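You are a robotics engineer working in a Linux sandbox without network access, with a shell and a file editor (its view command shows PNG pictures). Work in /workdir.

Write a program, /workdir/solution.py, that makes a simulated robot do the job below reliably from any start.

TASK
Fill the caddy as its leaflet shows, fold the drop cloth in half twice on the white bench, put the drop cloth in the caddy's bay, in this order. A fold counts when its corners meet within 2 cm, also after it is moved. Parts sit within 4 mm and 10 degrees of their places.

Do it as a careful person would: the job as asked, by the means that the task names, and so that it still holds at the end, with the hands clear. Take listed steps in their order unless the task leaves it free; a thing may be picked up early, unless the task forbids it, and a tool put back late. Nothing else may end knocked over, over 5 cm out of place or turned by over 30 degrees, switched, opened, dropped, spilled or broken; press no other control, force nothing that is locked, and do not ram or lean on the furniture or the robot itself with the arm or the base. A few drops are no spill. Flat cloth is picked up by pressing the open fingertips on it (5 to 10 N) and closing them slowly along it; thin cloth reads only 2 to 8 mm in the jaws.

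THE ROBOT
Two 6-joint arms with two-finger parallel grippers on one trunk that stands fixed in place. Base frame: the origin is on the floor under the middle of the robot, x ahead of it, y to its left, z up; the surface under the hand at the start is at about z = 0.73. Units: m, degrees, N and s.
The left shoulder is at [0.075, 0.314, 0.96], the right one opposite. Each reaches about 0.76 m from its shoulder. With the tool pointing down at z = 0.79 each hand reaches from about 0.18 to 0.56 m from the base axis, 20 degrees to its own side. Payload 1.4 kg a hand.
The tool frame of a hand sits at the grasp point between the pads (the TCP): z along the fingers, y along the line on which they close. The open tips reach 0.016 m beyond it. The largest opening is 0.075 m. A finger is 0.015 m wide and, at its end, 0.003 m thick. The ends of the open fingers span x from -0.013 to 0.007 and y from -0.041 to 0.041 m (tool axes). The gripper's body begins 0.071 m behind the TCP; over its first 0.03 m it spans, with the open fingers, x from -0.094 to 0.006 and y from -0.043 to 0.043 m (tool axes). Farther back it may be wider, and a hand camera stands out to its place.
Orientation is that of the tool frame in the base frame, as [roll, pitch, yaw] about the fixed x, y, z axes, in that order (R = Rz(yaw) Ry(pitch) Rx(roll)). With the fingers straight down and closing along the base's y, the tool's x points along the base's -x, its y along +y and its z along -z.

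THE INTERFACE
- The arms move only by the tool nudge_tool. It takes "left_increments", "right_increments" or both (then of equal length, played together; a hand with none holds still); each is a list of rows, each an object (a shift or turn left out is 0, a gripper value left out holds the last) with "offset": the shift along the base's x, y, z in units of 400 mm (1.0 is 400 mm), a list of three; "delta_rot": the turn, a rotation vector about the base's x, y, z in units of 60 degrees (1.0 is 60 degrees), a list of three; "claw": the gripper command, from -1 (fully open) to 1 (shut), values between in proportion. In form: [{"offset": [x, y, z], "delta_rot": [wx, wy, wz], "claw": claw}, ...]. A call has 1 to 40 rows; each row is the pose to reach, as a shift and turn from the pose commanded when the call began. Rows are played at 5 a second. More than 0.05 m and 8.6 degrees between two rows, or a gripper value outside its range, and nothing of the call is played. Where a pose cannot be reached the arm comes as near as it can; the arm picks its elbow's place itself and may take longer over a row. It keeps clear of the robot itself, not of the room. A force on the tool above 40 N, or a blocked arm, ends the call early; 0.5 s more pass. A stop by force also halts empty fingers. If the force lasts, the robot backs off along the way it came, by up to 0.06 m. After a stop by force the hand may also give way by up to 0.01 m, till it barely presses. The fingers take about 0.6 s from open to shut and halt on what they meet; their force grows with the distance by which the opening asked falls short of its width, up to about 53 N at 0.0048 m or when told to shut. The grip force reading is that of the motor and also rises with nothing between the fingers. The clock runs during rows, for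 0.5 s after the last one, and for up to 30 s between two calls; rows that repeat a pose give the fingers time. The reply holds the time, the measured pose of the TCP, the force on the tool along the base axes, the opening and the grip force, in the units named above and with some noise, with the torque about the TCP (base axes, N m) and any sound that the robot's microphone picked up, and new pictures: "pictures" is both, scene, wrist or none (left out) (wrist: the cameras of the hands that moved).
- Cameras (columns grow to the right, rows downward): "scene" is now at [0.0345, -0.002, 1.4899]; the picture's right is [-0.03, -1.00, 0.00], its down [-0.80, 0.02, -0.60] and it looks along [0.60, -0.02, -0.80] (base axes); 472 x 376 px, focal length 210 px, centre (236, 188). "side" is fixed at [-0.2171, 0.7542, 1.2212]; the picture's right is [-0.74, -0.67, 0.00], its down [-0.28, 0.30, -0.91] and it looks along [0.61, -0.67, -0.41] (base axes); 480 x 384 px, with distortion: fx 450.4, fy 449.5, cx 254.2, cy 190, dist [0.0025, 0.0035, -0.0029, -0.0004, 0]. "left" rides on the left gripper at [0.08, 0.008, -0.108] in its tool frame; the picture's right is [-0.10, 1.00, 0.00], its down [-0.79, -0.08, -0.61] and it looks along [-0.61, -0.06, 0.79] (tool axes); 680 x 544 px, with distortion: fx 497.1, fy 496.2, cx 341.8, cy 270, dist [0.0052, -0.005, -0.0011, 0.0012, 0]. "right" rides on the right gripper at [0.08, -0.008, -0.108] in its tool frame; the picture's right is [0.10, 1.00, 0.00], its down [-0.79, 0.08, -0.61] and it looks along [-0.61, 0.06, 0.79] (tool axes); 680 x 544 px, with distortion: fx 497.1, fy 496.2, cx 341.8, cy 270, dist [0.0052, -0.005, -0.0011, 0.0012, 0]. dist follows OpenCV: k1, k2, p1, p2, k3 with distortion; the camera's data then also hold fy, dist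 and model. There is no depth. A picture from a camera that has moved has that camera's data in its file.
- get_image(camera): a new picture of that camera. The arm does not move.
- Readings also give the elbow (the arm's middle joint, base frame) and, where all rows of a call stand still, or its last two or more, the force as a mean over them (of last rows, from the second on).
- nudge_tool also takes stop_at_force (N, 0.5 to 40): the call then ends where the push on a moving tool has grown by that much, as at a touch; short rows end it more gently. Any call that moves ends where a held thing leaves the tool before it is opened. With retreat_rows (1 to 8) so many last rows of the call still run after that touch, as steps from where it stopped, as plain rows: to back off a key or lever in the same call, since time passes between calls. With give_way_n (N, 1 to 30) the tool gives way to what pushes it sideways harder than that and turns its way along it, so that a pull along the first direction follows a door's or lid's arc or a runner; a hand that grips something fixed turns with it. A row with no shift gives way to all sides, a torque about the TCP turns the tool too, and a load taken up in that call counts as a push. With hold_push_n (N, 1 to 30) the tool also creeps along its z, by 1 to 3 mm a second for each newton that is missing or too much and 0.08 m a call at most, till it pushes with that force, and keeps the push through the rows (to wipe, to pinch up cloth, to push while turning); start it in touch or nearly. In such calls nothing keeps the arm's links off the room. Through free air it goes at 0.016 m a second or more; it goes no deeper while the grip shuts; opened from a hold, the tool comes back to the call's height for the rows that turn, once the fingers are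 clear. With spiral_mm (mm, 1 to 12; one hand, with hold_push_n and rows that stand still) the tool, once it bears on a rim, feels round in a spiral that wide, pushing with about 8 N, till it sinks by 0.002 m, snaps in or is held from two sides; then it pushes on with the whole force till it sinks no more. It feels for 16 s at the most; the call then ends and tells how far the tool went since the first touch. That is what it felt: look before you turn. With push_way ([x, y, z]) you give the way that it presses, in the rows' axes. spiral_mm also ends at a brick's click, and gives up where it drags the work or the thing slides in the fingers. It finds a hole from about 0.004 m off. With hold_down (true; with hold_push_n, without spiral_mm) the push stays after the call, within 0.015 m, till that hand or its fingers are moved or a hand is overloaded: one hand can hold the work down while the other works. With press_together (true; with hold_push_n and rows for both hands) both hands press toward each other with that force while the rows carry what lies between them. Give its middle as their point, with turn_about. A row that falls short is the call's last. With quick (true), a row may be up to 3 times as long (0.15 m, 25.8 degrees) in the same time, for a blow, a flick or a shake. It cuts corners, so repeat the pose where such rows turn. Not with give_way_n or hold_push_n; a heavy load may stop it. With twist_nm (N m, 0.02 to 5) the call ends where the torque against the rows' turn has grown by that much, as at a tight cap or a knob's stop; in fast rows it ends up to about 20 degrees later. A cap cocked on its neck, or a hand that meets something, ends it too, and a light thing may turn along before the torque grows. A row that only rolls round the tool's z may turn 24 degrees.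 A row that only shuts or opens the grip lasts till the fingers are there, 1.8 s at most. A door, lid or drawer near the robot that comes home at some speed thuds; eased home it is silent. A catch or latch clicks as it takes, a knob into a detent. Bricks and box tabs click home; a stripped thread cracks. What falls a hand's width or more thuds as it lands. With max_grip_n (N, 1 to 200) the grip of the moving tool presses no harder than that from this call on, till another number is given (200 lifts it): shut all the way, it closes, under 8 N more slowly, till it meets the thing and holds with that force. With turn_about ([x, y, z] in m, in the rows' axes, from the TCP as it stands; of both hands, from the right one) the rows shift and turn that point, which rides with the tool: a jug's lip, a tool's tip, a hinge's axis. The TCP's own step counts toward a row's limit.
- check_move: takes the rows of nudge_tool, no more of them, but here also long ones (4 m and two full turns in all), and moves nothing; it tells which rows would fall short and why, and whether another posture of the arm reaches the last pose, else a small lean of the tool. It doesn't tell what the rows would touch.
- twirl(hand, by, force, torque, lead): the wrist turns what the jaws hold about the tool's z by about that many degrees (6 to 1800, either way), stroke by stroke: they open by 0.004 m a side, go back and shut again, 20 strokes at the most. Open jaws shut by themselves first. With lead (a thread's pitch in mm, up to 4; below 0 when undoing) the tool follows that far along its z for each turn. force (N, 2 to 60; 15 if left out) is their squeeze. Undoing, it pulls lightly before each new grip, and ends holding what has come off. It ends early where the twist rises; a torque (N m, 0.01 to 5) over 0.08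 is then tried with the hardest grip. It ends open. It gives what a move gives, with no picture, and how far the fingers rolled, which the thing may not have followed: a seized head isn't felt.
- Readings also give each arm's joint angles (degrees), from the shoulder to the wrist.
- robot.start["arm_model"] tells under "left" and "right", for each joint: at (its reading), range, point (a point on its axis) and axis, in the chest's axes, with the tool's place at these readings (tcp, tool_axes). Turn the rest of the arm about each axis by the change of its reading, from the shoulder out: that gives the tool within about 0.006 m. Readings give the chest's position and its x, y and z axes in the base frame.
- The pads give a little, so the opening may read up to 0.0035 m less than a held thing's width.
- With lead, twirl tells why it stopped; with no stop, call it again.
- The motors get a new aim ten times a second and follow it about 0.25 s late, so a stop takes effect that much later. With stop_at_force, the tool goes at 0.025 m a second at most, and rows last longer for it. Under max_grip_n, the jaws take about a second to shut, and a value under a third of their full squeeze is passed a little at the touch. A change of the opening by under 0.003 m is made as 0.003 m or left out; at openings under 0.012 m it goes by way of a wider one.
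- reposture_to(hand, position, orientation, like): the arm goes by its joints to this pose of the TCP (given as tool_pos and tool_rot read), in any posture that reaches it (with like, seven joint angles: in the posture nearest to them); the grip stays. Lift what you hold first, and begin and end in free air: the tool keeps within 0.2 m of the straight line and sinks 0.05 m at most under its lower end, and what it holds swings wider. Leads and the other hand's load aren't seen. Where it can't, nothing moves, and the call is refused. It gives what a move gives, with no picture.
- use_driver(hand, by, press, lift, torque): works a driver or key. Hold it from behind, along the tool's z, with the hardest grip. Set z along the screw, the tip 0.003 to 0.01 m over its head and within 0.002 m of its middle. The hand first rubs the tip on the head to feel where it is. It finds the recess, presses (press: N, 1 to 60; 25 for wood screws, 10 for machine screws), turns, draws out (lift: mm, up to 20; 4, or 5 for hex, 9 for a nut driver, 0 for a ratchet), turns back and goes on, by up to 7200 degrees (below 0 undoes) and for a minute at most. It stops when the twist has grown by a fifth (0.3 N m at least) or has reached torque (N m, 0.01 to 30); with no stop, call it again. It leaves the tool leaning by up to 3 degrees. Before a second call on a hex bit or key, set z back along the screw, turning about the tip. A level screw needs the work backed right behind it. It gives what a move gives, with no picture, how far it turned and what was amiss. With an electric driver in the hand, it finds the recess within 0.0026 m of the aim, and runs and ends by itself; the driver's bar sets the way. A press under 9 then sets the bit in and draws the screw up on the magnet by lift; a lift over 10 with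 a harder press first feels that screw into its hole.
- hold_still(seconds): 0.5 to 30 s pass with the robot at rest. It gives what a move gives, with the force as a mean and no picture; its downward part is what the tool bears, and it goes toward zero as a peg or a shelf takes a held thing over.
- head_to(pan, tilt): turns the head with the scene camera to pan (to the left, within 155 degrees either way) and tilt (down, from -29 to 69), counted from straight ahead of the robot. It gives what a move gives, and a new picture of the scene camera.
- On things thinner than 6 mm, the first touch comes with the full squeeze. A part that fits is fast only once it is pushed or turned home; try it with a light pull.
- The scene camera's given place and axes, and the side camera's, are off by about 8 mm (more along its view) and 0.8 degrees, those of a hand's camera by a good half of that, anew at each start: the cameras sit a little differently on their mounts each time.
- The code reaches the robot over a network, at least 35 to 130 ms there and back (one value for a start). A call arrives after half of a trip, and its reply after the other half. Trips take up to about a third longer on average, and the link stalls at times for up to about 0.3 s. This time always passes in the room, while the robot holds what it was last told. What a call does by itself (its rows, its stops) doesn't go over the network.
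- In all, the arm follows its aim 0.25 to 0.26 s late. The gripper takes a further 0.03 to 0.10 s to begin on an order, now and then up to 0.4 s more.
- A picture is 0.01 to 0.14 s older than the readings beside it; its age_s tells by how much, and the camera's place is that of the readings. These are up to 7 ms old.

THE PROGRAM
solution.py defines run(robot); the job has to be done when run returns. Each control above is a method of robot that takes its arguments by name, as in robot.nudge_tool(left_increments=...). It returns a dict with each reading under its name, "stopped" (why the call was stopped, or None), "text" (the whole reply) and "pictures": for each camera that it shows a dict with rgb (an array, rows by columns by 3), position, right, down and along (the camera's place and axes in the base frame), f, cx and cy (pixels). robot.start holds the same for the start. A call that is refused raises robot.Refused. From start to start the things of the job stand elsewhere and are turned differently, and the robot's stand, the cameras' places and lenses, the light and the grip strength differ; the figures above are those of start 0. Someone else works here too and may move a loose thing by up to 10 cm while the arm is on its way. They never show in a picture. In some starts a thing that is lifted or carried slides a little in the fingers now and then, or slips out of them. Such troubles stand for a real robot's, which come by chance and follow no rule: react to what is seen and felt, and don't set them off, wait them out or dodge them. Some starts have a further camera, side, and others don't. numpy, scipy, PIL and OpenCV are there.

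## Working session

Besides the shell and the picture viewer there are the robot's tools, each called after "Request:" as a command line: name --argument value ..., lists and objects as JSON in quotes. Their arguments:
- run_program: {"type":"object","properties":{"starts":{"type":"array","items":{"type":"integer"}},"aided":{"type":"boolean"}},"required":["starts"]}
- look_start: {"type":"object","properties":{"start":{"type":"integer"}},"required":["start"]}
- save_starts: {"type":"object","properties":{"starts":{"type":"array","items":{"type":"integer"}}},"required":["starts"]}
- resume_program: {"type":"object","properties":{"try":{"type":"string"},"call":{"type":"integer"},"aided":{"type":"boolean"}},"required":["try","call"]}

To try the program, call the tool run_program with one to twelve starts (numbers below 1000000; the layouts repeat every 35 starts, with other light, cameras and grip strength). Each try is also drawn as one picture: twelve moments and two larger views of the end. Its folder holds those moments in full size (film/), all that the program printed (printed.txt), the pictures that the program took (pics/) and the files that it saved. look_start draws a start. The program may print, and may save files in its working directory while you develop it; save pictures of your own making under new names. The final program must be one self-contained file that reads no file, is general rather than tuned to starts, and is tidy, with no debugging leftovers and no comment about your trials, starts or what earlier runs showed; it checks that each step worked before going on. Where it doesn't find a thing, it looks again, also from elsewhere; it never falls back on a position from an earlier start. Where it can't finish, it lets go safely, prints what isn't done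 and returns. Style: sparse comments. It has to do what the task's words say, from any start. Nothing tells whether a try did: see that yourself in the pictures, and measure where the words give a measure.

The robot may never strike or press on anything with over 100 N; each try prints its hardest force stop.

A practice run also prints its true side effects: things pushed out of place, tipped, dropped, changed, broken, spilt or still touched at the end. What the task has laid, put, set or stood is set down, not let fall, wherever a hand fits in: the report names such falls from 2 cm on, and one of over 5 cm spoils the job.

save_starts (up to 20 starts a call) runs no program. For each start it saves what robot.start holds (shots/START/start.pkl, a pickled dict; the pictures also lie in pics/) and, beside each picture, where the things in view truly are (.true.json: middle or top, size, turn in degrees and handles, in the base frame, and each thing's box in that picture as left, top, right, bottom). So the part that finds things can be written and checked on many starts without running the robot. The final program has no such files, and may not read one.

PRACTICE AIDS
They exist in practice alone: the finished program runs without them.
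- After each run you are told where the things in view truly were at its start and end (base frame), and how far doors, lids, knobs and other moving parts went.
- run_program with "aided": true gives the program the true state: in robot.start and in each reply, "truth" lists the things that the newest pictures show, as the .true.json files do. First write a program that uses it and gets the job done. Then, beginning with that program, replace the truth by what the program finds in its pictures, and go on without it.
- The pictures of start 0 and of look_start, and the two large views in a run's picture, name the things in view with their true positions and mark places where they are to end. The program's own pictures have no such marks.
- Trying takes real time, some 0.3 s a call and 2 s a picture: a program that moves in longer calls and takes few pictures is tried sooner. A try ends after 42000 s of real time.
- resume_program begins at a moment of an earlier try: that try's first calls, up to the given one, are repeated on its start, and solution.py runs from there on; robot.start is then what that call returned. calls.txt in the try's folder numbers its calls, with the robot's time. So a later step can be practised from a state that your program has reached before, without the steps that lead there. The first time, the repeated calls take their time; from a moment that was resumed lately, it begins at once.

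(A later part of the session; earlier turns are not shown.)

```bash
cd /workdir && cat src/g_parts.py src/h_grasp.py src/i_fill.py
```

```text
# ---------------------------------------------------- seeing pots and brushes

def ramp(x, low, high):
    return np.clip((x - low) / (high - low), 0, 1)


def blur(image, sigma):
    if sigma < 3:
        return cv2.GaussianBlur(image, (0, 0), sigma)
    size = (int(2.45 * sigma) | 1,) * 2
    return cv2.blur(cv2.blur(image, size), size)


class Profile:
    """A turned shape, in millimetres and degrees.

    Rings are (height, radius, slope of the face below, slope of the face above); stops are (height, radius, tint).
    """

    def __init__(self, rings, stops):
        rows = [(s, r, a, below, above, 0) for s, r, below, above in rings
                for a in (range(-60, 61, 20) if below == above else range(10, 360, 20))]
        rows += [(s, r, 0, 0, 0, side) for s, r, _ in stops for side in (1, -1)]
        patches = [(s, r, a, 0, tint) for s, r, tint in stops for a in (-40, 0, 40)]
        for (s, r, _, _), face, (_, _, tint) in ((rings[0], -90, stops[0]), (rings[-1], 90, stops[-1])):
            patches += [(s, 0.8 * r, a, face, tint) for a in range(0, 360, 30)]
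        self.tints = np.array([patch[4] for patch in patches])
        self.patches = np.transpose([patch[:4] for patch in patches] * np.array([0.001, 0.001, pi / 180, pi / 180]))
        self.rows = np.transpose(rows * np.array([0.001, 0.001, pi / 180, pi / 180, pi / 180, 1]))

    @staticmethod
    def surface(feet, axes, eye, s, r, angles, slopes, sides=0):
        """Points at angles from the side that faces the eye, their radial directions, and how squarely they are seen."""
        feet, axes = feet[:, None], axes[:, None]
        height = ((eye - feet) * axes).sum(-1)
        across = eye - feet - height[..., None] * axes
        distance = norm(across, axis=-1)
        angles = angles + sides * np.arccos(np.minimum(r / np.maximum(distance, 1e-6), 1))
        radial = cos(angles)[..., None] * unit(across) + sin(angles)[..., None] * np.cross(axes, unit(across))
        facing = np.max([cos(slope) * (distance * cos(angles) - r) + sin(slope) * (height - s) for slope in slopes], 0)
        facing = np.where(sides != 0, distance - r, facing) / np.hypot(distance, height - s)
        return feet + s[:, None] * axes + r[:, None] * radial, radial, facing

    def contour(self, feet, axes, eye):
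        """Contour points and tangents for many placings, and which of them face the eye."""
        s, r, angles, below, above, sides = self.rows
        points, radial, facing = self.surface(feet, axes, eye, s, r, angles, (below, above), sides)
        return points, np.where(sides[:, None] != 0, axes[:, None], np.cross(axes[:, None], radial)), facing > 0.1

    def skin(self, feet, axes, eye):
        """Points on the side and on both ends, and which of them face the eye."""
        s, r, angles, slopes = self.patches
        points, _, facing = self.surface(feet, axes, eye, s, r, angles, [slopes])
        return points, facing > 0.25


POT = Profile([(0, 13.5, -90, -45), (1.5, 15, -45, 0), (12, 15, 0, 0), (28, 15, 0, 0), (31.1, 15, 0, 0), (33, 14.7, 0, 0),
               (42.8, 14.7, 0, 45), (44, 13.9, 45, 90)],
              [(4, 15, 'paint'), (9, 15, 'paint'), (13.5, 15, 'label'), (15, 15, 'label'), (20, 15, 'label'), (25, 15, 'label'),
               (29.7, 15, 'paint'), (36, 14.7, 'paint'), (40, 14.7, 'paint')])
BRUSH = Profile([(0, 6.3, -90, 0), (63, 6.6, 0, 0), (81.5, 6.6, 0, 0), (98.3, 7.4, 0, 90)],
                [(s, 6.3, 'wood') for s in range(4, 63, 6)] + [(s, 6.7, 'label') for s in (67, 72, 77)] + [(86, 6.8, 'tuft'), (93, 7.1, 'tuft')])


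class Tints:
    """A picture as maps of how much each pixel looks like each paint, and of edge directions."""

    def __init__(self, view, world):
        self.view, self.maps = view, {}
        uv = grid(340, 12)[:, :2] + view.centre
        colours, seen = view.sample(uv)
        ratios = (colours / world.albedo(view.on_plane(uv, BENCH)))[seen]
        known = np.isfinite(ratios[:, 0])
        white = np.median(ratios[known] if known.sum() > 30 else colours[seen], 0).astype(np.float32)
        self.logs = np.log(view.image / white + 0.04)
        self.scale = 0.001 * view.focal[0] / norm(view.on_plane([view.centre[0], 150], BENCH + 0.03) - view.p)
        self.scale = max(self.scale, 1.2)
        smooth = blur(self.logs, 0.5 * self.scale)
        gx, gy = (self.scale * cv2.Sobel(smooth, -1, *order, scale=1 / 8) for order in ((1, 0), (0, 1)))
        tensor = blur(np.stack([gx * gx - gy * gy, 2 * gx * gy, gx * gx + gy * gy], -1).mean(2), 0.5 * self.scale)
        crest = cv2.dilate(tensor[..., 2], cv2.getStructuringElement(cv2.MORPH_ELLIPSE, (int(3 * self.scale) | 1,) * 2))
        self.ridges = tensor * ((view.hidden == 0) / (np.sqrt(tensor[..., 2] * crest) + 0.018 ** 2))[..., None]

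    def __getitem__(self, tint):
        if tint not in self.maps:
            r, g, b = np.moveaxis(blur(self.logs, 0.5 * self.scale), -1, 0)
            redness, warmth, light = r - g, (r + g) / 2 - b, (r + g + b) / 3
            neutral = ramp(np.abs(redness + 0.02) + np.abs(warmth), 0.3, 0.15)
            self.maps = {'red': ramp(redness - 0.4 * warmth, 0.2, 0.45), 'green': ramp(0.2 * np.minimum(warmth, 0) * 3 - redness, 0.12, 0.3),
                         'blue': ramp(warmth - 0.25 * ramp(light, -0.8, -1.6), -0.35, -0.6),
                         'yellow': ramp(warmth - 1.5 * np.abs(redness), 0.35, 0.65),
                         'black': np.maximum(neutral * ramp(light, -0.2, -0.7), ramp(light, -1.5, -2) * ramp(np.abs(redness) + np.abs(warmth), 0.6, 0.4)),
                         'white': neutral * ramp(light, -1.0, -0.6),
                         'label': ramp(np.abs(redness) + np.abs(warmth), 0.6, 0.3) * ramp(light, -1.3, -0.9),
                         'wood': ramp(warmth, 0.15, 0.3) * ramp(warmth, 0.8, 0.6) * ramp(redness, 0, 0.08),
                         'tuft': ramp(warmth, 0.08, 0.2) * ramp(warmth, 0.6, 0.45)}
        return self.maps[tint]

    def promise(self, name, middles):
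        """A quick guess of where a part may be, and where that can be seen."""
        a, b, strength = np.moveaxis(blur(self.ridges, 10 * self.scale), -1, 0)
        tint = blur(self[name if name in PAINTS else 'wood'], 6 * self.scale)
        return self.view.sample(self.view.project(middles)[:, None], tint * (strength - 0.7 * np.hypot(a, b)))

    def score(self, name, feet, axes, sunk):
        """How well each placing of a part fits edges and tints, and the share of it that is in view."""
        view, profile = self.view, POT if name in PAINTS else BRUSH
        points, tangents, facing = profile.contour(feet, axes, view.p)
        uv = view.project(points)
        x, y = np.moveaxis(unit(view.project(points + 1e-4 * tangents) - uv), -1, 0)
        ridges, seen = view.sample(uv, self.ridges)
        facing &= profile.rows[0] >= sunk
        seen &= facing
        edges = (((y * y - x * x) * ridges[..., 0] - 2 * x * y * ridges[..., 1]) * seen).sum(1) / (seen.sum(1) + 3)
        points, shown = profile.skin(feet, axes, view.p)
        uv, tints = view.project(points), []
        for tint in dict.fromkeys(profile.tints):
            chosen = profile.tints == tint
            values, visible = view.sample(uv[:, chosen], self[name if tint == 'paint' else tint])
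            visible &= shown[:, chosen] & (profile.patches[0, chosen] >= sunk)
            tints.append(((values * visible).sum(1) + 0.5) / (visible.sum(1) + 1))
        self.debug = edges, tints  #D
        return edges * tints[0] * (0.7 + 0.3 * np.mean(tints[1:], 0)), seen.sum(1) / facing.sum(1)


def joint_score(pictures, name, feet, axes, sunk=0):
    total, weight = np.zeros(len(feet)), np.full(len(feet), 0.15)
    for picture in pictures:
        inside = (np.abs(picture.view.project(feet) - [340, 210]) < [390, 260]).all(1)
        if inside.any():
            scores, shares = picture.score(name, feet[inside], axes[inside], sunk)
            total[inside] += scores * shares ** 2
            weight[inside] += shares ** 2
    return total / weight


def fit_part(part, views, reaches, spread, frame=np.eye(3)):
    """Move the part till its contour fits the pictures. The spread of turn and shift is along the frame's axes."""
    state, profile = np.zeros(6), POT if part.is_pot else BRUSH
    for reach in reaches:
        residuals, jacobians, visible = [], [], 0
        for view in views:
            points, tangents, facing = (a[0] for a in profile.contour(part.foot[None], part.axis[None], view.p))
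            pixel = norm(part.middle - view.p) / view.focal[0]
            facing = facing & (profile.rows[0] >= part.sunk)
            pixels, normal, found, seen = view.match(Edges(points, tangents, 0), max(np.round(reach / pixel), 1.5))
            found, visible = found & facing, visible + (seen & facing).sum()
            residual, gradient = view.misfit(points[found], pixels[found], normal[found])
            residuals.append(residual * pixel)
            jacobians.append(twist_jacobian(points[found] @ frame, gradient @ frame, part.middle @ frame) * pixel)
        residual, jacobian, step = np.concatenate(residuals), np.vstack(jacobians), np.zeros(6)
        for _ in range(3):
            step += robust_step(residual + jacobian @ step, jacobian, reach / 4, state + step, np.array(spread))
        state += step
        R = turn(frame @ step[:3])
        part = part.moved(part.middle - R @ part.middle + frame @ step[3:], R)
    part.quality = np.exp(-((residual + jacobian @ step) / 0.0005) ** 2).sum() / (visible + 5)
    return part


def find_part(name, pictures, world, centre, reach):
    """The places round centre where the part seems to stand or lie, best first."""
    model = Part(name, centre)
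    spots = at_height(centre, 0) + grid(reach, 0.003)
    spots[:, 2] = world.floor(spots)
    spots = spots[np.isfinite(spots[:, 2])]
    if not len(spots):
        return []
    directions = level(radians(np.arange(0, 180 if model.is_pot else 360, 12 if model.is_pot else 6)))
    found, many = [], 900 if name in ('red', 'yellow', 'green', 'blue') else 3000
    for axes, rise, count in ((UP[None], model.length / 2, many), (directions, model.radius, many // 6)):
        values, seen = np.transpose([p.promise(name, spots + rise * UP) for p in pictures], (1, 0, 2, 3))[..., 0]
        middles = spots[np.argsort(-(values * seen).sum(0) / (seen.sum(0) + 0.3))[:count]] + rise * UP
        scores = np.array([joint_score(pictures, name, middles - axis * model.length / 2, np.tile(axis, (len(middles), 1)))
                           for axis in axes])
        best, axes = scores.max(0), axes[scores.argmax(0)]
        for _ in range(3):
            i = best.argmax()
            if best[i] > 0.1:
                found.append(settle(Part(name, middles[i] - axes[i] * model.length / 2, axes[i]), pictures))
            best[norm(middles - middles[i], axis=1) < 0.015] = 0
    return sorted(found, key=lambda part: -part.score)


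def rated(part, pictures):
    part.score = joint_score(pictures, part.name, part.foot[None], part.axis[None], part.sunk)[0] * np.sqrt(part.quality)
    return part


def settle(part, pictures):
    """Refine a rough placing, either way round."""
    views = [picture.view for picture in pictures]
    spread = [0.025, 0.025, 0.2, 0.004, 0.004, 0.002]
    fits = [rated(fit_part(guess, views, (0.003, 0.002, 0.0012, 0.0008, 0.0006), spread), pictures)
            for guess in [part, part.reversed()][:1 if part.sunk else 2]]
    fits.sort(key=lambda fit: -fit.score * (0.6 if fit.axis[2] < -0.8 else 1))
    fits[0].rival = fits[-1].score  #D
    return fits[0]


def find_held(held, picture):
    """The part in the tool frame, after whatever it has slid or turned in the fingers."""
    view = picture.view
    p, R = view.tool()

    def refined(guess):
        fit = fit_part(guess, [view], (0.0012, 0.0008, 0.0006, 0.0005), [0.02, 0.06, 0.02, 0.002, 0.001, 0.002], R)
        return rated(fit, [picture])

    guess = held.moved(p, R)
    across = unit(np.cross(R[:, 1], guess.middle - view.p))
    shifts = grid(0.012, 0.001)[:, :2]
    shifts = shifts[np.abs(wrap(shifts[:, 1] * 500 * pi)) < 1] @ [across, np.cross(across, R[:, 1])]
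    axes = np.repeat(about(R[:, 1], radians(np.arange(-27, 28, 3))) @ guess.axis, len(shifts), 0)
    feet = guess.middle + np.resize(shifts, axes.shape) - axes * held.length / 2
    scores = joint_score([picture], held.name, feet, axes, held.sunk)
    same = refined(guess)
    moved = max((refined(Part(held.name, feet[i], axes[i], held.sunk)) for i in np.argsort(-scores)[:3]), key=lambda fit: fit.score)
    turned = refined(moved.reversed())
    log('   held scores', [round(float(f.score), 2) for f in (same, moved, turned)])  #D
    best = max((1.1 * same.score, 0, same), (moved.score, 1, moved), (0.8 * turned.score * (not held.sunk), 2, turned))[2]
    return best.seen_from(p, R), best.score


def find_seat(name, view, world, held):
    """Where the picture shows the part's seat, and the share of the caddy's edges that fit."""
    seat = world.seat(name)
    camera = view.without([held.moved(*view.tool()), *(world.parts[other] for other in world.done)])
    edges = world.caddy.holes().moved(*world.caddy.frame)
    fitting, visible = fit_camera(camera, edges, (14, 8, 5, 3, 2), 0.01, 0.004)
    R = view.R @ camera.R.T
    return seat.moved(view.p - R @ camera.p, R), fitting / (visible + 10)


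# -------------------------------------------------------------------- grasps

SPINS = radians(np.arange(0, 360, 10))
LEAN = radians(11)


def grips(part):
    """Ways to hold the part, each as the part in the tool frame."""
    ways = []
    for pitch in np.arange(-60, 61, 5) if part.upright else np.arange(-180, 180, 7.5):
        axis = hand_frame(0, radians(pitch)).T @ UP
        spots = ((0.036, 0.002), (0.039, 0.006)) if part.is_pot else ((0.069, 0.003), (0.054, 0.003), (0.06, 0.009))
        if abs(pitch) > 60:
            spots = [(part.length / 2, depth) for depth in (0.003, 0.009)]
        ways += [Part(part.name, depth * UP - height * axis, axis) for height, depth in spots]
    return ways


def pitch_of(held):
    return np.arctan2(-held.axis[0], -held.axis[2])


def holding(held, target, spins):
    """Tool poses that put the held part on the target, turned about its axis."""
    side = NORTH if abs(target.axis[2]) > 0.7 else UP
    R = frame_along(target.axis, side) @ about(UP, spins) @ frame_along(held.axis, NORTH).T
    return target.foot - R @ held.foot, R


def way_out(p, R, sunk):
    """The poses by which a hand leaves its grasp."""
    lifted = p + (0.012 + sunk) * UP
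    return [(lifted, R), (lifted + 0.035 * unit(UP - R[..., 2]), R)]


def leaning(held, seat, spins, lean, height):
    """Tool poses that hold the part's foot at a height over the hole's rim, with the hand pitched further by lean."""
    p, R = holding(Part(held.name, held.foot, about(NORTH, lean) @ held.axis), seat, spins)
    return p + (DEPTH + height) * seat.axis, R


def comfort(world, arm, helds, target, gap, lean=0):
    """For each grip and spin how much room the arm has at the target, in metres; negative if it has none."""
    p, R = (np.array(a) for a in zip(*(holding(held, target, SPINS) for held in helds)))
    stations = [(p, R), *way_out(p, R, target.sunk)]
    for height in (-0.005, 0.025) if lean else ():
        stations.append([np.array(a) for a in zip(*(leaning(held, target, SPINS, lean, height) for held in helds))])
    room = np.minimum(0.1 * (np.min([arm.slack(*pose) for pose in stations], 0) - 0.04), 0.012)
    room[(R[..., 2, 2] > -0.45) | (np.abs(bearing(p - arm.base)) > 1.9)] = -1
    spheres = hand_spheres(2 * (target.radius + gap))
    for at, axes in stations:
        ok = room > 0
        room[ok] = np.minimum(room[ok], world.clearance(spheres, at[ok], axes[ok], (target.name,)) - 0.002)
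        ok = room > 0
        room[ok] = np.minimum(room[ok], trunk_clearance(arm, spheres, at[ok], axes[ok]) - 0.003)
    askew = np.abs(wrap(bearing(np.cross(R[..., 1], UP)) - bearing(p - arm.base)))
    return np.where(room > 0, room + 0.02 - 0.006 * (1 + R[..., 2, 2]) - 0.002 * askew, -1)


def resting_places(world, part, wish, count, axis=UP):
    """Free and flat places near the wished one, off the cloth if that can be."""
    spots = at_height(wish, 0) + grid(0.26, 0.0125)
    around = world.floor(spots[:, None] + (part.radius + 0.01 if axis[2] else part.length / 2 + 0.01) * level(np.arange(8) * pi / 4))
    spots[:, 2] = around[:, 0]
    free = world.distance(spots + 0.055 * UP, (part.name,))
    _, cloth, _, caddy = world.regions(spots)
    usable = (np.ptp(around, axis=1) < 0.0005) & (np.abs(world.sheet.local(spots)[:, 0] + 0.035) < 0.135) & ~caddy & (free > 0.035)
    cost = norm((spots - wish)[:, :2], axis=1) - 2 * np.minimum(free, 0.055) + cloth * (0.15 if part.is_pot else 0.3)
    cost[~usable] = np.inf
    for _ in range(count):
        if cost.min() < np.inf:
            spot = spots[cost.argmin()]
            cost[norm(spots - spot, axis=1) < 0.05] = np.inf
            yield Part(part.name, spot if axis[2] else spot + part.radius * UP - axis * part.length / 2, axis)


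class Move(NamedTuple):
    worth: float
    arm: Arm
    held: Part
    target: Part
    spin: float
    lean: float


def moves_to(world, arm, ways, target, lean=0):
    """The ways to put a part on the target; ways holds grips and how good each is to take."""
    puts = comfort(world, arm, [held for held, _ in ways], target, 0.004 if lean else 0.007, lean) if ways else ()
    return [Move(value + put.max() + 2 * min(value, put.max()) + 0.02 * ramp(abs(pitch_of(held)), 0.1, 0.4) + 0.005 * np.sign(lean),
                 arm, held, target, SPINS[put.argmax()], lean) for (held, value), put in zip(ways, puts) if put.max() > 0]


def best_move(world, part, picks, stages=range(4)):
    """Where a part had best go next: its seat, between the arms, upright near one arm, or lying another way."""
    places = {1: lambda arm: resting_places(world, part, np.array([0.33, 0, 0]), 12),
              2: lambda arm: resting_places(world, part, arm.base + 0.3 * level(-0.6 * arm.side), 6),
              3: lambda arm: (place for way in (0, 0.8, -0.8, 1.6, 2.4) for place in resting_places(
                  world, part, arm.base + 0.3 * level(-0.7 * arm.side), 1, level(way * arm.side)))}
    for stage in stages:
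        options = []
        for arm, ways in picks.items():
            if not stage:
                for lean in (LEAN, -LEAN):
                    low, high = (0.15, 0.82) if len(ways) > 1 else (-0.3, 0.95)
                    fit = [way for way in ways if low < pitch_of(way[0]) < high - max(lean, 0)]
                    options += moves_to(world, arm, fit, world.seat(part.name), lean)
                continue
            for target in places[stage](arm) if ways else ():
                if norm(target.middle - part.middle) > 0.04 or target.axis @ part.axis < 0.8 or len(ways) == 1:
                    moves = moves_to(world, arm, ways, target)
                    if moves and (stage == 2 or plan_move(world, target, range(stage))):
                        options += moves
                        break
        if options:
            return max(options, key=lambda move: move.worth)
    return None


def plan_move(world, part, stages=range(4)):
    helds = grips(part)
    picks = {arm: [way for way in zip(helds, comfort(world, arm, helds, part, 0.007).max(1)) if way[1] > 0] for arm in world.arms}
    return best_move(world, part, picks, stages)


# --------------------------------------------------------- filling the caddy

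SURE = 0.16
GRIP = 25


class Filler(Worker):
    """Brings pots and brushes to the caddy."""

    def glance(self, arm):
        return Tints(self.picture(arm), self.world)

    def notice(self, name, pictures, centre, reach, least=SURE):
        """Look for the part round centre and remember where it is."""
        parts = self.world.parts
        found = [settle(parts[name], pictures)] if name in parts else []
        if not found or found[0].score < 1.5 * SURE:
            found += find_part(name, pictures, self.world, centre, reach)
        found = [part for part in found if all(other.distance(part.middle) > 0 for other in parts.values() if other.name != name)]
        best = max(found, key=lambda part: part.score, default=None)
        log('   notice', name, best and (best.middle, best.axis.round(2), round(best.score, 2), round(best.rival, 2)))  #D
        if best is None or best.score < least:
            return False
        parts[name] = best
        return True

    def search(self, name):
        """Look for a part from above, first where it was last seen and then all over the bench."""
        world = self.world
        x = world.sheet.place[0]
        last = world.parts[name].middle if name in world.parts else np.array([x - 0.2, world.board.place[1], BENCH])
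        spots = [np.array([x + dx, y, BENCH]) for dx in (-0.19, 0, 0.15) for y in (-0.55, -0.35, -0.15, 0.05, 0.25, 0.45)]
        for spot in [last] + sorted(spots, key=lambda spot: norm(spot - last)):
            arm = self.left if spot[1] > 0 else self.right
            pose = self.viewpoint(arm, spot, 0.32, 0, 0, lowest=0.88)
            if pose:
                self.travel({arm: pose}, openings={arm: OPEN}, rest=1, pictures='wrist')
                if self.notice(name, [self.glance(arm)], spot, 0.2):
                    return
        raise Trouble(f'{Part(name, last)} was not found')

    def take(self, arm, held):
        """Pick the part up. Gives how it lies in the hand, or None if it has to be planned anew."""
        world, name = self.world, held.name
        part = world.parts[name]
        spin = SPINS[comfort(world, arm, [held], part, 0.007).argmax()]
        self.travel({arm: way_out(*holding(held, part, spin), part.sunk)[1]},
                    openings={arm: 2 * part.radius + 0.014}, rest=1, pictures='wrist')
        note(self, 'hover', arm)  #D
        if not self.notice(name, [self.glance(arm)], part.middle, 0.12):
            self.search(name)
            return None
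        seen = world.parts[name]
        if norm(seen.middle - part.middle) > 0.01 or seen.axis @ part.axis < 0.97:
            return None
        p, R = holding(held, seen, spin)
        self.move({arm: arm.line([way_out(p, R, part.sunk)[0], (p, R)])}, 0.3)
        if norm(arm.pose()[0] - p) > 0.002:
            self.reach({arm: (p, R)}, 0.002, 2, 0.2)
        log('   grasp miss', (1000 * (p - arm.pose()[0]) @ R).round(1))  #D
        self.grip({arm: 0}, max_grip_n=GRIP)
        note(self, 'gripped', arm)  #D
        p, R = arm.pose()
        if abs(arm.width - 2 * part.radius + 0.002) > 0.005:
            self.let_go(arm, part, 0.01)
            return None
        guess = seen.seen_from(p, R)
        guess.foot[1] = guess.axis[1] = guess.sunk = 0
        self.move({arm: arm.line(way_out(p, R, part.sunk))}, 0.3, rest=1, pictures='wrist')
        note(self, 'lifted', arm)  #D
        return self.inspect(arm, guess)[0]

    def inspect(self, arm, held):
        """How the part lies in the hand now, and the picture that shows it."""
        if arm.width < 1.4 * held.radius:
            raise Dropped
        picture = self.glance(arm)
        seen, score = find_held(held, picture)
        log('   held', (1000 * seen.foot).round(1), np.degrees(np.arctan2(seen.axis[:2], -seen.axis[2])).round(1), 'moved', (1000 * (seen.foot - held.foot)).round(1))  #D
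        return seen if score > 0.1 else held, picture.view

    def let_go(self, arm, part, gap):
        self.grip({arm: arm.width + 0.002 + 2 * gap}, 3)
        self.move({arm: arm.line(way_out(*arm.pose(), part.sunk))}, 0.3, rest=1, pictures='wrist')
        note(self, 'left', arm)  #D

    def set_down(self, arm, held, target, spin):
        self.travel({arm: way_out(*holding(held, target, spin), 0.01)[0]}, held, rest=1, pictures='wrist')
        note(self, 'above', arm)  #D
        held = self.inspect(arm, held)[0]
        p, R = holding(held, target, spin)
        self.reach({arm: (p + 0.005 * UP, R)}, 0.0015, 2, 0.25)
        for depth in (0.003, 0.006, 0.009):
            self.move({arm: arm.line([(p - depth * UP, R)])}, 0.1, free=False)
            log('   down', (1000 * (arm.pose()[0] - p)).round(1), held.moved(*arm.pose()).axis)  #D
            if arm.pose()[0][2] > p[2] - depth + 0.0015:
                break
        self.world.parts[held.name] = target
        self.let_go(arm, target, 0.007)
        self.notice(held.name, [self.glance(arm)], target.middle, 0.1)

    def sight_seat(self, arm, held, seat):
        """The part in the hand, its seat, and its foot's offset from the middle of the hole's rim."""
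        held, view = self.inspect(arm, held)
        found, share = find_seat(held.name, view, self.world, held)
        seat = found if share > 0.3 else seat
        off = held.moved(*arm.pose()).foot - seat.along(DEPTH)
        log('   seat share %.2f' % share, (1000 * (seat.foot - self.world.seat(held.name).foot)).round(1), 'OFF', (1000 * off).round(1))  #D
        return held, seat, off

    def advance(self, name):
        """Bring the part one move nearer to its seat. False if no hand gets at it."""
        world = self.world
        if name not in world.parts:
            self.search(name)
        move = plan_move(world, world.parts[name])
        if move is None:
            return False
        arm = move.arm
        log('MOVE', name, arm.name, 'pitch %.0f' % np.degrees(pitch_of(move.held)), 'lean %.2f' % move.lean, move.target.foot, 't %.0f' % self.reply['time'])  #D
        try:
            held = self.take(arm, move.held)
            if held:
                move = best_move(world, world.parts[name], {arm: [(held, 1)]})
                if not (move.lean and self.insert(arm, held, move.spin, move.lean)):
                    self.set_down(arm, held, move.target, move.spin)
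        except Dropped:
            log('DROPPED', name)  #D
            self.grip({arm: OPEN})
            self.search(name)
        return True

    def fill(self, views):
        world = self.world
        pictures = [Tints(view, world) for view in views if view.arm is self.left]
        for name in sorted(PAINTS, key='white'.__eq__):
            self.notice(name, pictures, world.board.frame[0], 0.28, 0.11)
        for group in (list(PAINTS), [0, 1, 2]):
            for name in group * 2:
                for _ in range(6):
                    if name in world.done or not self.advance(name):
                        break
```

```bash
cd /workdir && cat dev/y2.py dev/rec.py dev/lib.py mk.sh dev/y1.py dev/dry2.py dev/fake.py
```

```text
def true_parts(w, robot):
    for t in robot.truth.values():
        c = t['name'].split()[0]
        if 'pot' in t['name']:
            ax = UP if t['tilt'] < 30 else level(radians(t['yaw'] - 90))
            w.world.parts[c] = Part(c, np.array(t['centre']) - .022 * ax, ax)
    for i in range(3): w.world.parts[i] = w.world.brush_at_home(i)
class Trial(Filler):
    def insert(self, arm, held, spin, lean0):
        seat = self.world.seat(held.name); r = held.radius
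        self.travel({arm: leaning(held, seat, spin, lean0, .022)}, held, rest=1, pictures='wrist')
        held, seat, off = self.sight_seat(arm, held, seat)
        rng = np.random.default_rng(START)
        R0 = holding(held, seat, spin)[1]; h = unit(np.cross(R0[:, 1], UP)); v = np.cross(UP, h)
        def pose(tilt, shift, height):
            R = turn(np.cross(UP, tilt[0] * h + tilt[1] * v)) @ holding(held, seat, spin)[1]
            return seat.along(DEPTH + height) + shift[0] * h + shift[1] * v - R @ held.foot, R
        def play(keys, rows, **k):
            t = np.r_[0, np.cumsum(rows)]; K = np.stack([np.interp(np.arange(1, t[-1] + 2), t, c) for c in np.transpose(keys)], 1)
            return self.send({arm: arm.lead([arm.joints(*pose(x[:2], x[2:4], x[4])) for x in K])}, pictures='wrist', **k)
        methods = ['+', '-', '0', '+', '-', 'o', '+', '-', '0', '+', '-', 'o', '+', '+' if lean0 > 0 else '-']
        for i, m in enumerate(methods):
            last = i == len(methods) - 1
            size = 0 if last else rng.choice([0, .001, .002]) if m == '0' else rng.choice([.0015, .0025, .0035, .0045]); a = rng.integers(8) * pi / 4
            du, dv = size * cos(a), size * sin(a); s = -1 if m == '-' else 1; L = LEAN if held.is_pot else radians(13)
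            if m in '+-':
                keys = [(-s * L, 0, s * .003, 0, r * L + .004), (-s * L, 0, s * .003, 0, 0), (-s * L, 0, -s * .003, 0, -.004), (0, 0, -s * .001, 0, -.008)]; rows = [3, 4, 6]
            elif m == '0':
                keys = [(0, 0, 0, 0, .004), (0, 0, 0, 0, -.007)]; rows = [5]
            else:
                keys = [(-.12, 0, 0, 0, r * .12 + .004)] + [(-.12 * cos(b), .12 * sin(b), 0, 0, -.003 - .0003 * b) for b in np.arange(9) * pi / 4] + [(0, 0, 0, 0, -.008)]; rows = [3] + [2] * 8 + [4]
            keys = np.array(keys) + [0, 0, du, dv, 0]
            if min(arm.slack(*pose(x[:2], x[2:4], x[4])) for x in keys) < 0 or min(self.world.clearance(hand_spheres(2 * r), *pose(x[:2], x[2:4], x[4]), (held.name,)) for x in keys) < .001:
                log('TRIAL', m, 'skipped'); continue
            p, R = arm.pose(); x = keys[0]
            self.move({arm: arm.line([(p + max(0, .008 - off[2]) * UP, R), pose(x[:2], x[2:4], x[4] + .006), pose(x[:2], x[2:4], x[4])])}, .3, rest=1, pictures='wrist')
            held.sunk = 0; held, seat, off = self.sight_seat(arm, held, seat); before = held.foot
            err = np.array([off @ h, off @ v, off[2]]) - x[2:]
            play(keys, rows); note(self, 'entered', arm)
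            held.sunk = .006; held, seat, off = self.sight_seat(arm, held, seat)
            log('TRIAL', m, 'err %.1f %.1f' % (1000 * du, 1000 * dv), 'ready miss', (1000 * err).round(1), '=> at', (1000 * np.array([off @ h, off @ v, off[2]])).round(1), 'IN' if off[2] < -.003 else 'OUT', 'tilt %.1f' % np.degrees(np.arccos(held.moved(*arm.pose()).axis[2])), 'slid', (1000 * (held.foot - before)).round(1))
        if off[2] < -.003:
            self.move({arm: arm.line([pose([0, 0], [0, 0], -DEPTH - .004)])}, .15, free=False, rest=1, pictures='wrist'); note(self, 'home', arm)
            held.sunk = DEPTH; held, seat, off = self.sight_seat(arm, held, seat)
            self.let_go(arm, seat, .004)
            fit = fit_part(seat, [self.picture(arm)], (0.003, 0.002, 0.001), [0.05, 0.05, 0.05, 0.003, 0.003, 0.005])
            log('   SEATED', (1000 * (fit.foot - seat.foot)).round(1), fit.axis, round(fit.quality, 2))
        self.world.done.add(held.name)
        return True
WHICH = {0: 0, 2: 1, 4: 1, 9: 2, 13: 0, 1: 'green', 3: 'blue', 5: 'blue', 6: 'black', 7: 'red', 12: 'green', 16: 'white'}
def run(robot):
    global GRIP
    GRIP = 35 if START in (3, 5, 7, 2, 13) else 20
    robot = robot if type(robot).__name__ == 'Fake' else Recorder(robot); t0 = time.time()
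    w = fresh_state(Trial, robot); w.world.arms = w.arms
    try:
        true_parts(w, robot)
        w.move({arm: arm.arc(w.parking(arm)) for arm in w.arms})
        for k in range(5):
            if w.world.done or not w.advance(WHICH[START]): break
    except Exception: log(traceback.format_exc()); print('ERR')
    log('real %.0f' % (time.time() - t0), 'sim', w.reply['time'], 'done', w.world.done)
LIMIT = 200


# ---- development harness (not part of the final program)
import os, pickle, time, traceback
np.set_printoptions(precision=4, suppress=True, linewidth=170)
START = int(os.getcwd().split('start')[-1]) if 'start' in os.getcwd() else -1
_LOG = None; LIMIT = 1e9
def log(*a):
    global _LOG
    if _LOG is None: _LOG = open('log.txt', 'w') if START >= 0 else __import__('sys').stdout
    print(*a, file=_LOG, flush=True)
class Recorder:
    def __init__(s, robot):
        s._r = robot; s.start = robot.start; s.Refused = robot.Refused; s.n = 0
        s.f = open('calls.pkl', 'wb'); s._dump('start', {}, robot.start); s.truth = {}; s._truth(robot.start)
    def _truth(s, r):
        t = r.get('truth') or []
        if isinstance(t, dict): t = t.get('things', [])
        if t: s.fresh = t
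        for x in t: s.truth[x['name']] = x
    def _dump(s, name, k, r):
        r = dict(r)
        if r.get('pictures'): r['pictures'] = {c: {**p, 'rgb': cv2.imencode('.png', np.asarray(p['rgb']), [cv2.IMWRITE_PNG_COMPRESSION, 1])[1]} for c, p in r['pictures'].items()}
        pickle.dump((name, k, r), s.f); s.f.flush()
    def __getattr__(s, name):
        def call(**k):
            r = getattr(s._r, name)(**k); s.n += 1; s._dump(name, k, r); s._truth(r)
            if r.get('time', 0) > LIMIT: raise TimeoutError
            return r
        return call
def state_of(w):
    return dict(arms=[{k: v for k, v in a.__dict__.items()} for a in w.arms], marks=[m.place for m in (w.world.caddy, w.world.board, w.world.sheet)],
                parts={k: (p.foot, p.axis) for k, p in w.world.parts.items()}, done=w.world.done)
def dump_state(w, name='state'):
    pickle.dump(state_of(w), open(f'{name}.pkl', 'wb')); log('state', name, 'after call', w.robot.n)
def load_state(cls, robot, path):
    d = pickle.load(open(path, 'rb')); w = cls.__new__(cls); w.robot = robot; w.reply = robot.start; w.sightings = []
    w.left, w.right = w.arms = Arm.__new__(Arm), Arm.__new__(Arm)
    for a, s in zip(w.arms, d['arms']): a.__dict__.update(s)
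    w.world = World(*(k(p) for k, p in zip((Caddy, Board, Sheet), d['marks'])))
    w.world.parts = {k: Part(k, *v) for k, v in d['parts'].items()}; w.world.done = d['done']
    return w
def corners_now(w, cams=('scene', 'side')):
    for c in cams:
        try: w.robot.get_image(camera=c)
        except Exception: pass
    t = w.robot.truth.get('drop cloth', {}); return np.array(t.get('own_corners', np.zeros((4, 3)))), t.get('top_z'), t.get('lies_open')
def note(w, tag, *arms):
    for a in arms or w.arms:
        p, R = a.pose(); log(w.robot.n, tag, a.name, 'p', p, 'pitch %.1f' % np.degrees(np.arccos(-R[2, 2])), 'F', a.force, 'w %.4f g %.1f' % (a.width, w.reply[a.name + '_grip_force']), 'stop', w.reply['stopped'])
STIFF = np.array([80, 80, 80, 10, 10, 10.])
def push_aim(a, F):
    p, R, o, ax = forward(a.base, a.q + a.offsets); tau = np.cross(ax, p + R[:, 2] * .014 - o) @ F
    return a.q + a.lag[:, 0] + tau / STIFF + a.lag[:, 1] * np.clip(tau / STIFF / a.lag[:, 1], -1, 1)
def fresh_state(cls, robot):
    w = load_state(cls, robot, f'/workdir/states/s{START}.pkl')
    for a in w.arms:
        a.read(robot.start); a.forget_aim(); a.opening = OPEN; a.lag[:, 1] = radians([0.25, 1.1, 0.8, 0.6, 0.7, 0.7])
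    if type(robot).__name__ == 'Fake': robot.arms = {a.name: a for a in w.arms}
    return w
import sys,glob,pickle,json,os,time
sys.path[:0]=['/workdir']
from tile import tile
for _f in sorted(glob.glob('/workdir/src/*.py')): exec(compile(open(_f).read(),_f,'exec'))
np.set_printoptions(precision=4,suppress=True,linewidth=170)
def bgr(a): return np.ascontiguousarray(np.clip(a,0,255).astype(np.uint8)[...,::-1])
def shot(s): return pickle.load(open(f'/workdir/shots/{s}/start.pkl','rb'))
def truth(s): return json.load(open(f'/workdir/shots/{s%35}/pics/000_scene.true.json'))['things']
def dots(v,uv,col=(255,0,255),r=1,k=1):
    for u in np.reshape(uv,(-1,2)):
        if np.abs(u).max()<5000: cv2.circle(v,(int(((u[0]+.5)*k-.5)*16),int(((u[1]+.5)*k-.5)*16)),int(16*r),col,-1,cv2.LINE_AA,4)
def rect(view,o,ex,ey,nx,ny):
    i,j=np.meshgrid(np.arange(nx),np.arange(ny))
    v,s=view.sample(view.project(np.asarray(o)+i[...,None]*np.asarray(ex)+j[...,None]*np.asarray(ey)));return v,s
def calls(run,pics=True):
    d=glob.glob(f'/workdir/runs/{run}')[0];out=[]
    with open(d+'/calls.pkl','rb') as f:
        while True:
            try:out.append(pickle.load(f))
            except (EOFError,pickle.UnpicklingError):break
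    return out
def decode(r):
    r=dict(r)
    if r.get('pictures'):r['pictures']={c:{**p,'rgb':cv2.imdecode(p['rgb'],1)} for c,p in r['pictures'].items()}
    return r
class EndOfLog(BaseException):pass
class Replay:
    class Refused(Exception):pass
    def __init__(s,run):s.c=calls(run);s.start=decode(s.c[0][2]);s.n=0;s.truth={};s._truth(s.start)
    def _truth(s,r):
        t=r.get('truth') or []
        if isinstance(t,dict):t=t.get('things',[])
        if t:s.fresh=t
        for x in t:s.truth[x['name']]=x
    def __getattr__(s,name):
        if name.startswith('_'):raise AttributeError(name)
        def call(**k):
            s.n+=1
            if s.n>=len(s.c) or s.c[s.n][0]!=name:raise EndOfLog(f'{s.n} wanted {name}')
            s._truth(s.c[s.n][2]);return decode(s.c[s.n][2])
        return call
def log(*a):print(*a)
def true_marks(s):
    T={t['name']:t for t in truth(s)};oc=np.array(T['drop cloth']['own_corners']);c=T['paint caddy'];b=T['brown project board']
    return Caddy([*c['centre'][:2],radians(c['yaw'])]),Board([*b['centre'][:2],radians(b['yaw'])]),Sheet([*oc.mean(0)[:2],bearing(oc[3]+oc[2]-oc[0]-oc[1])])
def gauge(world,s):
    "p,R taking true coordinates to the program's"
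    A=np.array([m.frame[0] for m in true_marks(s)[:2]]);B=np.array([world.caddy.frame[0],world.board.frame[0]])
    R=about(UP,bearing(B[1]-B[0])-bearing(A[1]-A[0]));return B[1]-R@A[1],R
def surveyed(run):
    w=Worker(Replay(run));w.world=w.overview();views=w.survey();return w,views
def saved(s):
    "world, views, true parts of a stored survey"
    d=pickle.load(open(f'/workdir/v/sv{s}.pkl','rb'));views=[]
    for e in d['views']:
        v=View.__new__(View);v.__dict__.update(e);v.image=v.image.astype(np.float32);v.blurs={};v.name=v.arm;views.append(v)
    p,R=d['gauge'];T={}
    for t in d['truth']:
        if 'pot' in t['name']:T[t['name'].split()[0]]=(R@np.array(t['centre'])+p,t['tilt'],t['yaw'])
    return World(*(k(p) for k,p in zip((Caddy,Board,Sheet),d['marks']))),views,T
def crop_part(P,f,size=200,what=None):
    v=P.view;uv=v.project(f.middle);r=(f.length*.55+.012)*497/norm(v.p-f.middle);M=np.array([[2*r/size,0,uv[0]-r],[0,2*r/size,uv[1]-r]])
    src=bgr(v.image) if what is None else bgr(np.repeat(what[...,None],3,2)*255)
    im=cv2.warpAffine(src,M,(size,size),flags=cv2.WARP_INVERSE_MAP|cv2.INTER_CUBIC)
    pts,_,fa=(POT if f.is_pot else BRUSH).contour(f.foot[None],f.axis[None],v.p);dots(im,(v.project(pts[0][fa[0]])-uv+r)*size/2/r,r=.8);return im
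def arms_of(run):
    d=pickle.load(open(glob.glob(f'/workdir/runs/{run}')[0]+'/state.pkl','rb'));arms={}
    for s in d['arms']:
        a=Arm.__new__(Arm);a.__dict__.update(s);arms[a.name]=a
    w=World(*(k(p) for k,p in zip((Caddy,Board,Sheet),d['marks'])));w.arms=tuple(arms.values());return arms,w
def view_of(c,n,arms,cam=None):
    r=decode(c[n][2]);cam=cam or next(iter(r['pictures']));a=arms[cam];a.read(r);return View(r['pictures'][cam],a).hide_gripper()
#!/bin/bash
# mk.sh driver : src + dev harness + experiment driver -> solution.py
cat /workdir/src/*.py /workdir/dev/rec.py /workdir/dev/$1.py > /workdir/solution.py && python -m py_compile /workdir/solution.py
def probe(w):
    a = w.left; out = []
    def ok(p, R):
        p0, R0 = forward(a.base, a.aim)[:2]
        rows = [{'offset': ((x - p0) / .4).tolist(), 'delta_rot': (turn_of(R @ R0.T) * 3 / pi).tolist()} for x in (np.array([.3, p[1], max(p[2], .8)]), p)]
        t = w.robot._r.check_move(left_increments=rows)['text']; return not ('row 2' in t or 'row 1, 2' in t), t
    for z in (.75, .775):
        for head, pitch in ((0, -30), (0, -40), (0, -50), (0, -60), (40, -40), (40, -55), (70, -45)):
            lo, hi, why = .1, .26, ''
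            for k in range(6):
                m = (lo + hi) / 2; good, t = ok(np.array([m, .31, z]), hand_frame(radians(head), radians(pitch)))
                if good: hi = m
                else: lo, why = m, t
            log('PR', z, head, pitch, round(hi, 3), why[35:110])
def run(robot):
    w = Filler(Recorder(robot)); t0 = time.time()
    try:
        w.world = w.overview(); w.world.arms = w.arms
        if START == 1: probe(w)
        views = w.survey(); dump_state(w); w.fill(views); w.park(*w.arms)
    except Exception: log(traceback.format_exc()); print('ERR')
    log('real %.0f' % (time.time() - t0), 'sim', w.reply['time'], 'done', w.world.done); print(len(w.world.done))
LIMIT = 260
# dry run of a fill driver with an ideal robot and blind vision: dry2.py driver start...
exec(open('/workdir/dev/lib.py').read());exec(open('/workdir/dev/fake.py').read());exec(open('/workdir/dev/rec.py').read());exec(open(f'/workdir/dev/{sys.argv[1]}.py').read())
Arm.learn=lambda *a:None
def log(*a):
    if os.environ.get('V') or str(a[0])[:4] in ('MOVE','TRIA','Trac','real'):print(*a)
def note(*a):pass
Fake.floor=lambda *a:0
def pic(self,arm):
    v=copy(V0);v.arm=arm;v.q=arm.q;v.play=np.zeros(6);v.width=arm.width;v.place();return v
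V0=saved(3)[1][0];Worker.picture=pic
fs,fh,fp=find_seat,find_held,find_part
def find_seat(n,v,W,h):return W.seat(n),1
def find_held(held,p):return copy(held),1
Filler.notice=lambda *a:True
Filler.glance=lambda self,arm:type('T',(),{'view':self.picture(arm)})
adv=Filler.advance;cur=[0]
def advance(self,n):
    cur[0]=n
    for a in self.arms:a.lag[:]=[0,1e-5]
    return adv(self,n)
Filler.advance=advance;g=Fake.nudge_tool
def nudge(self,**k):
    r=g(self,**k)
    for h in ('left','right'):
        if r[h+'_width']<.004:r[h+'_width']=.028 if cur[0] in PAINTS else .013
    return r
Fake.nudge_tool=nudge
for START in map(int,sys.argv[2:]):
    print('--',START);run(Fake(START))
# ideal robot for dry runs of a driver: exec after lib.py
class Fake:
    class Refused(Exception): pass
    def __init__(s, start):
        s.start = shot(start); s.r = {k: v for k, v in s.start.items()}; s.t = 0; s.n = 0
        s.pose = {h: (np.array(s.r[h + '_tool_pos']), Rotation.from_euler('xyz', s.r[h + '_tool_rot'], degrees=True).as_matrix()) for h in ('left', 'right')}
        s.truth = {t['name']: t for t in truth(start)}; s.fresh = truth(start)
    def floor(s, h, p, R):
        a = getattr(s, 'arms', {}).get(h)
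        if a is None: return 0
        p, R = a.pose(inverse(a.base, p, R)); return BENCH + .001 - (p + R @ [0, 0, .0145])[2]
    def nudge_tool(s, **k):
        for h in ('left', 'right'):
            rows = k.get(h + '_increments')
            if rows:
                p, R = s.pose[h]; r = rows[-1]; s.pose[h] = p, R = p + .4 * np.array(r['offset']), turn(np.array(r['delta_rot']) * pi / 3) @ R
                s.r[h + '_tool_pos'] = p + UP * max(0, s.floor(h, p, R)); s.r[h + '_tool_rot'] = Rotation.from_matrix(R).as_euler('xyz', degrees=True); s.r[h + '_width'] = max(.003, (1 - r['claw']) / 2 * OPEN); n = len(rows)
        s.t += n * .2 + .6; s.n += 1
        return {**s.r, 'time': s.t, 'stopped': None, 'text': ''}
    def __getattr__(s, name):
        if name.startswith('_'): raise AttributeError(name)
        return lambda **k: {**s.r, 'time': s.t, 'stopped': None, 'text': ''}
```

```bash
cd /workdir && for s in 0 1 3; do echo "=== $s"; cut -c1-190 runs/015_start$s/log.txt | grep -v 'held scores' | head -50; done
```

```text
=== 0
MOVE 0 left pitch 25 lean 0.00 [ 0.33   -0.0875  0.73  ] t 4
2 hover left p [0.5626 0.3694 0.8813] pitch 25.4 F [-8.4 -0.9 -0.6] w 0.0289 g 0.1 stop None
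   notice 0 (array([0.5694, 0.3695, 0.7918]), array([ 0.02, -0.  ,  1.  ]), np.float64(0.41), np.float64(0.41))
   grasp miss [-1.3  0.1 -1.5]
6 gripped left p [0.5679 0.3695 0.8128] pitch 23.9 F [2.8 0.9 0. ] w 0.0127 g 17.1 stop None
7 lifted left p [0.5614 0.3683 0.8744] pitch 24.0 F [ 1.2 -0.3 -2.6] w 0.0127 g 17.0 stop None
   held [25.  -0.8 59. ] [-19.2   1.1] moved [-2.7 -0.8 -5.3]
8 above left p [ 0.3273 -0.0943  0.8171] pitch 19.3 F [-0.9 -0.6  2.5] w 0.0127 g 17.0 stop None
   held [23.8 -1.2 63.3] [-21.3   1.2] moved [-1.2 -0.4  4.4]
   down [ 3.9 -3.7  7.3] [-0.0147  0.0198  0.9997]
13 left left p [ 0.327  -0.0792  0.8327] pitch 20.7 F [-0.5  0.8 -3.3] w 0.0286 g 0.1 stop None
   notice 0 (array([ 0.3547, -0.1542,  0.738 ]), array([ 0.29, -0.96, -0.01]), np.float64(0.25), np.float64(0.07))
real 120 sim 31.7 done set()
=== 1
MOVE green right pitch 25 lean 0.19 [ 0.2909 -0.4486  0.736 ] t 4
2 hover right p [0.235  0.1873 0.8336] pitch 25.2 F [-3.6 -7.6  0.3] w 0.0442 g 0.0 stop None
   notice green (array([0.2289, 0.2099, 0.7649]), array([0.01, 0.01, 1.  ]), np.float64(0.3), np.float64(0.22))
MOVE green right pitch 25 lean 0.19 [ 0.2909 -0.4486  0.736 ] t 11
3 hover right p [0.2364 0.2014 0.8349] pitch 25.3 F [-3.7 -9.5 -0.2] w 0.0442 g 0.2 stop None
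   notice green (array([0.228 , 0.2078, 0.7648]), array([0.01, 0.01, 1.  ]), np.float64(0.29), np.float64(0.16))
   grasp miss [ 5.2  1.4 13.3]
6 gripped right p [0.2311 0.2059 0.8012] pitch 25.0 F [-0.6 -4.1  3.3] w 0.0288 g 15.8 stop None
7 lifted right p [0.2292 0.1935 0.8309] pitch 23.8 F [ 0.5  0.4 -0.1] w 0.0000 g 0.0 stop stopped in row 7 (right hand): the held thing left the tool; the commanded pose is now the measured 
DROPPED green
   notice green (array([0.1685, 0.1854, 0.7459]), array([-1.  ,  0.01,  0.  ]), np.float64(0.07), np.float64(0.06))
   notice green (array([0.1663, 0.1872, 0.7475]), array([-1.  ,  0.07,  0.01]), np.float64(0.18), np.float64(0.08))
real 99 sim 35.0 done set()
=== 3
MOVE blue right pitch 40 lean -0.19 [ 0.621  -0.4149  0.736 ] t 4
2 hover right p [0.4802 0.1742 0.8431] pitch 41.2 F [-0.2 -0.6  1.6] w 0.0439 g 0.0 stop None
   notice blue (array([0.4804, 0.1903, 0.7663]), array([ 0.02, -0.  ,  1.  ]), np.float64(0.28), np.float64(0.21))
MOVE blue right pitch 40 lean -0.19 [ 0.621  -0.4149  0.736 ] t 11
3 hover right p [0.4702 0.1712 0.82  ] pitch 38.1 F [ 5.   8.1 -1.6] w 0.0439 g 0.0 stop None
   notice blue (array([0.4838, 0.19  , 0.7672]), array([0.03, 0.03, 1.  ]), np.float64(0.26), np.float64(0.14))
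   grasp miss [7.6 2.  4.2]
7 gripped right p [0.4828 0.1846 0.7858] pitch 36.9 F [-1.8 -0.8  0.7] w 0.0291 g 34.2 stop None
Traceback (most recent call last):
  File "solution.py", line 1652, in run
    if w.world.done or not w.advance(WHICH[START]): break
                           ~~~~~~~~~^^^^^^^^^^^^^^
  File "solution.py", line 1459, in advance
    held = self.take(arm, move.held)
  File "solution.py", line 1406, in take
    self.move({arm: arm.line(way_out(p, R, part.sunk))}, 0.3, rest=1, pictures='wrist')
                    ~~~~~~~~^^^^^^^^^^^^^^^^^^^^^^^^^^
  File "solution.py", line 166, in line
    return self.checked(np.vstack(path))
           ~~~~~~~~~~~~^^^^^^^^^^^^^^^^^
  File "solution.py", line 175, in checked
    raise Trouble(f'the {self.name} hand cannot reach')
<run_path>.Trouble: the right hand cannot reach

real 60 sim 20.7 done set()
```

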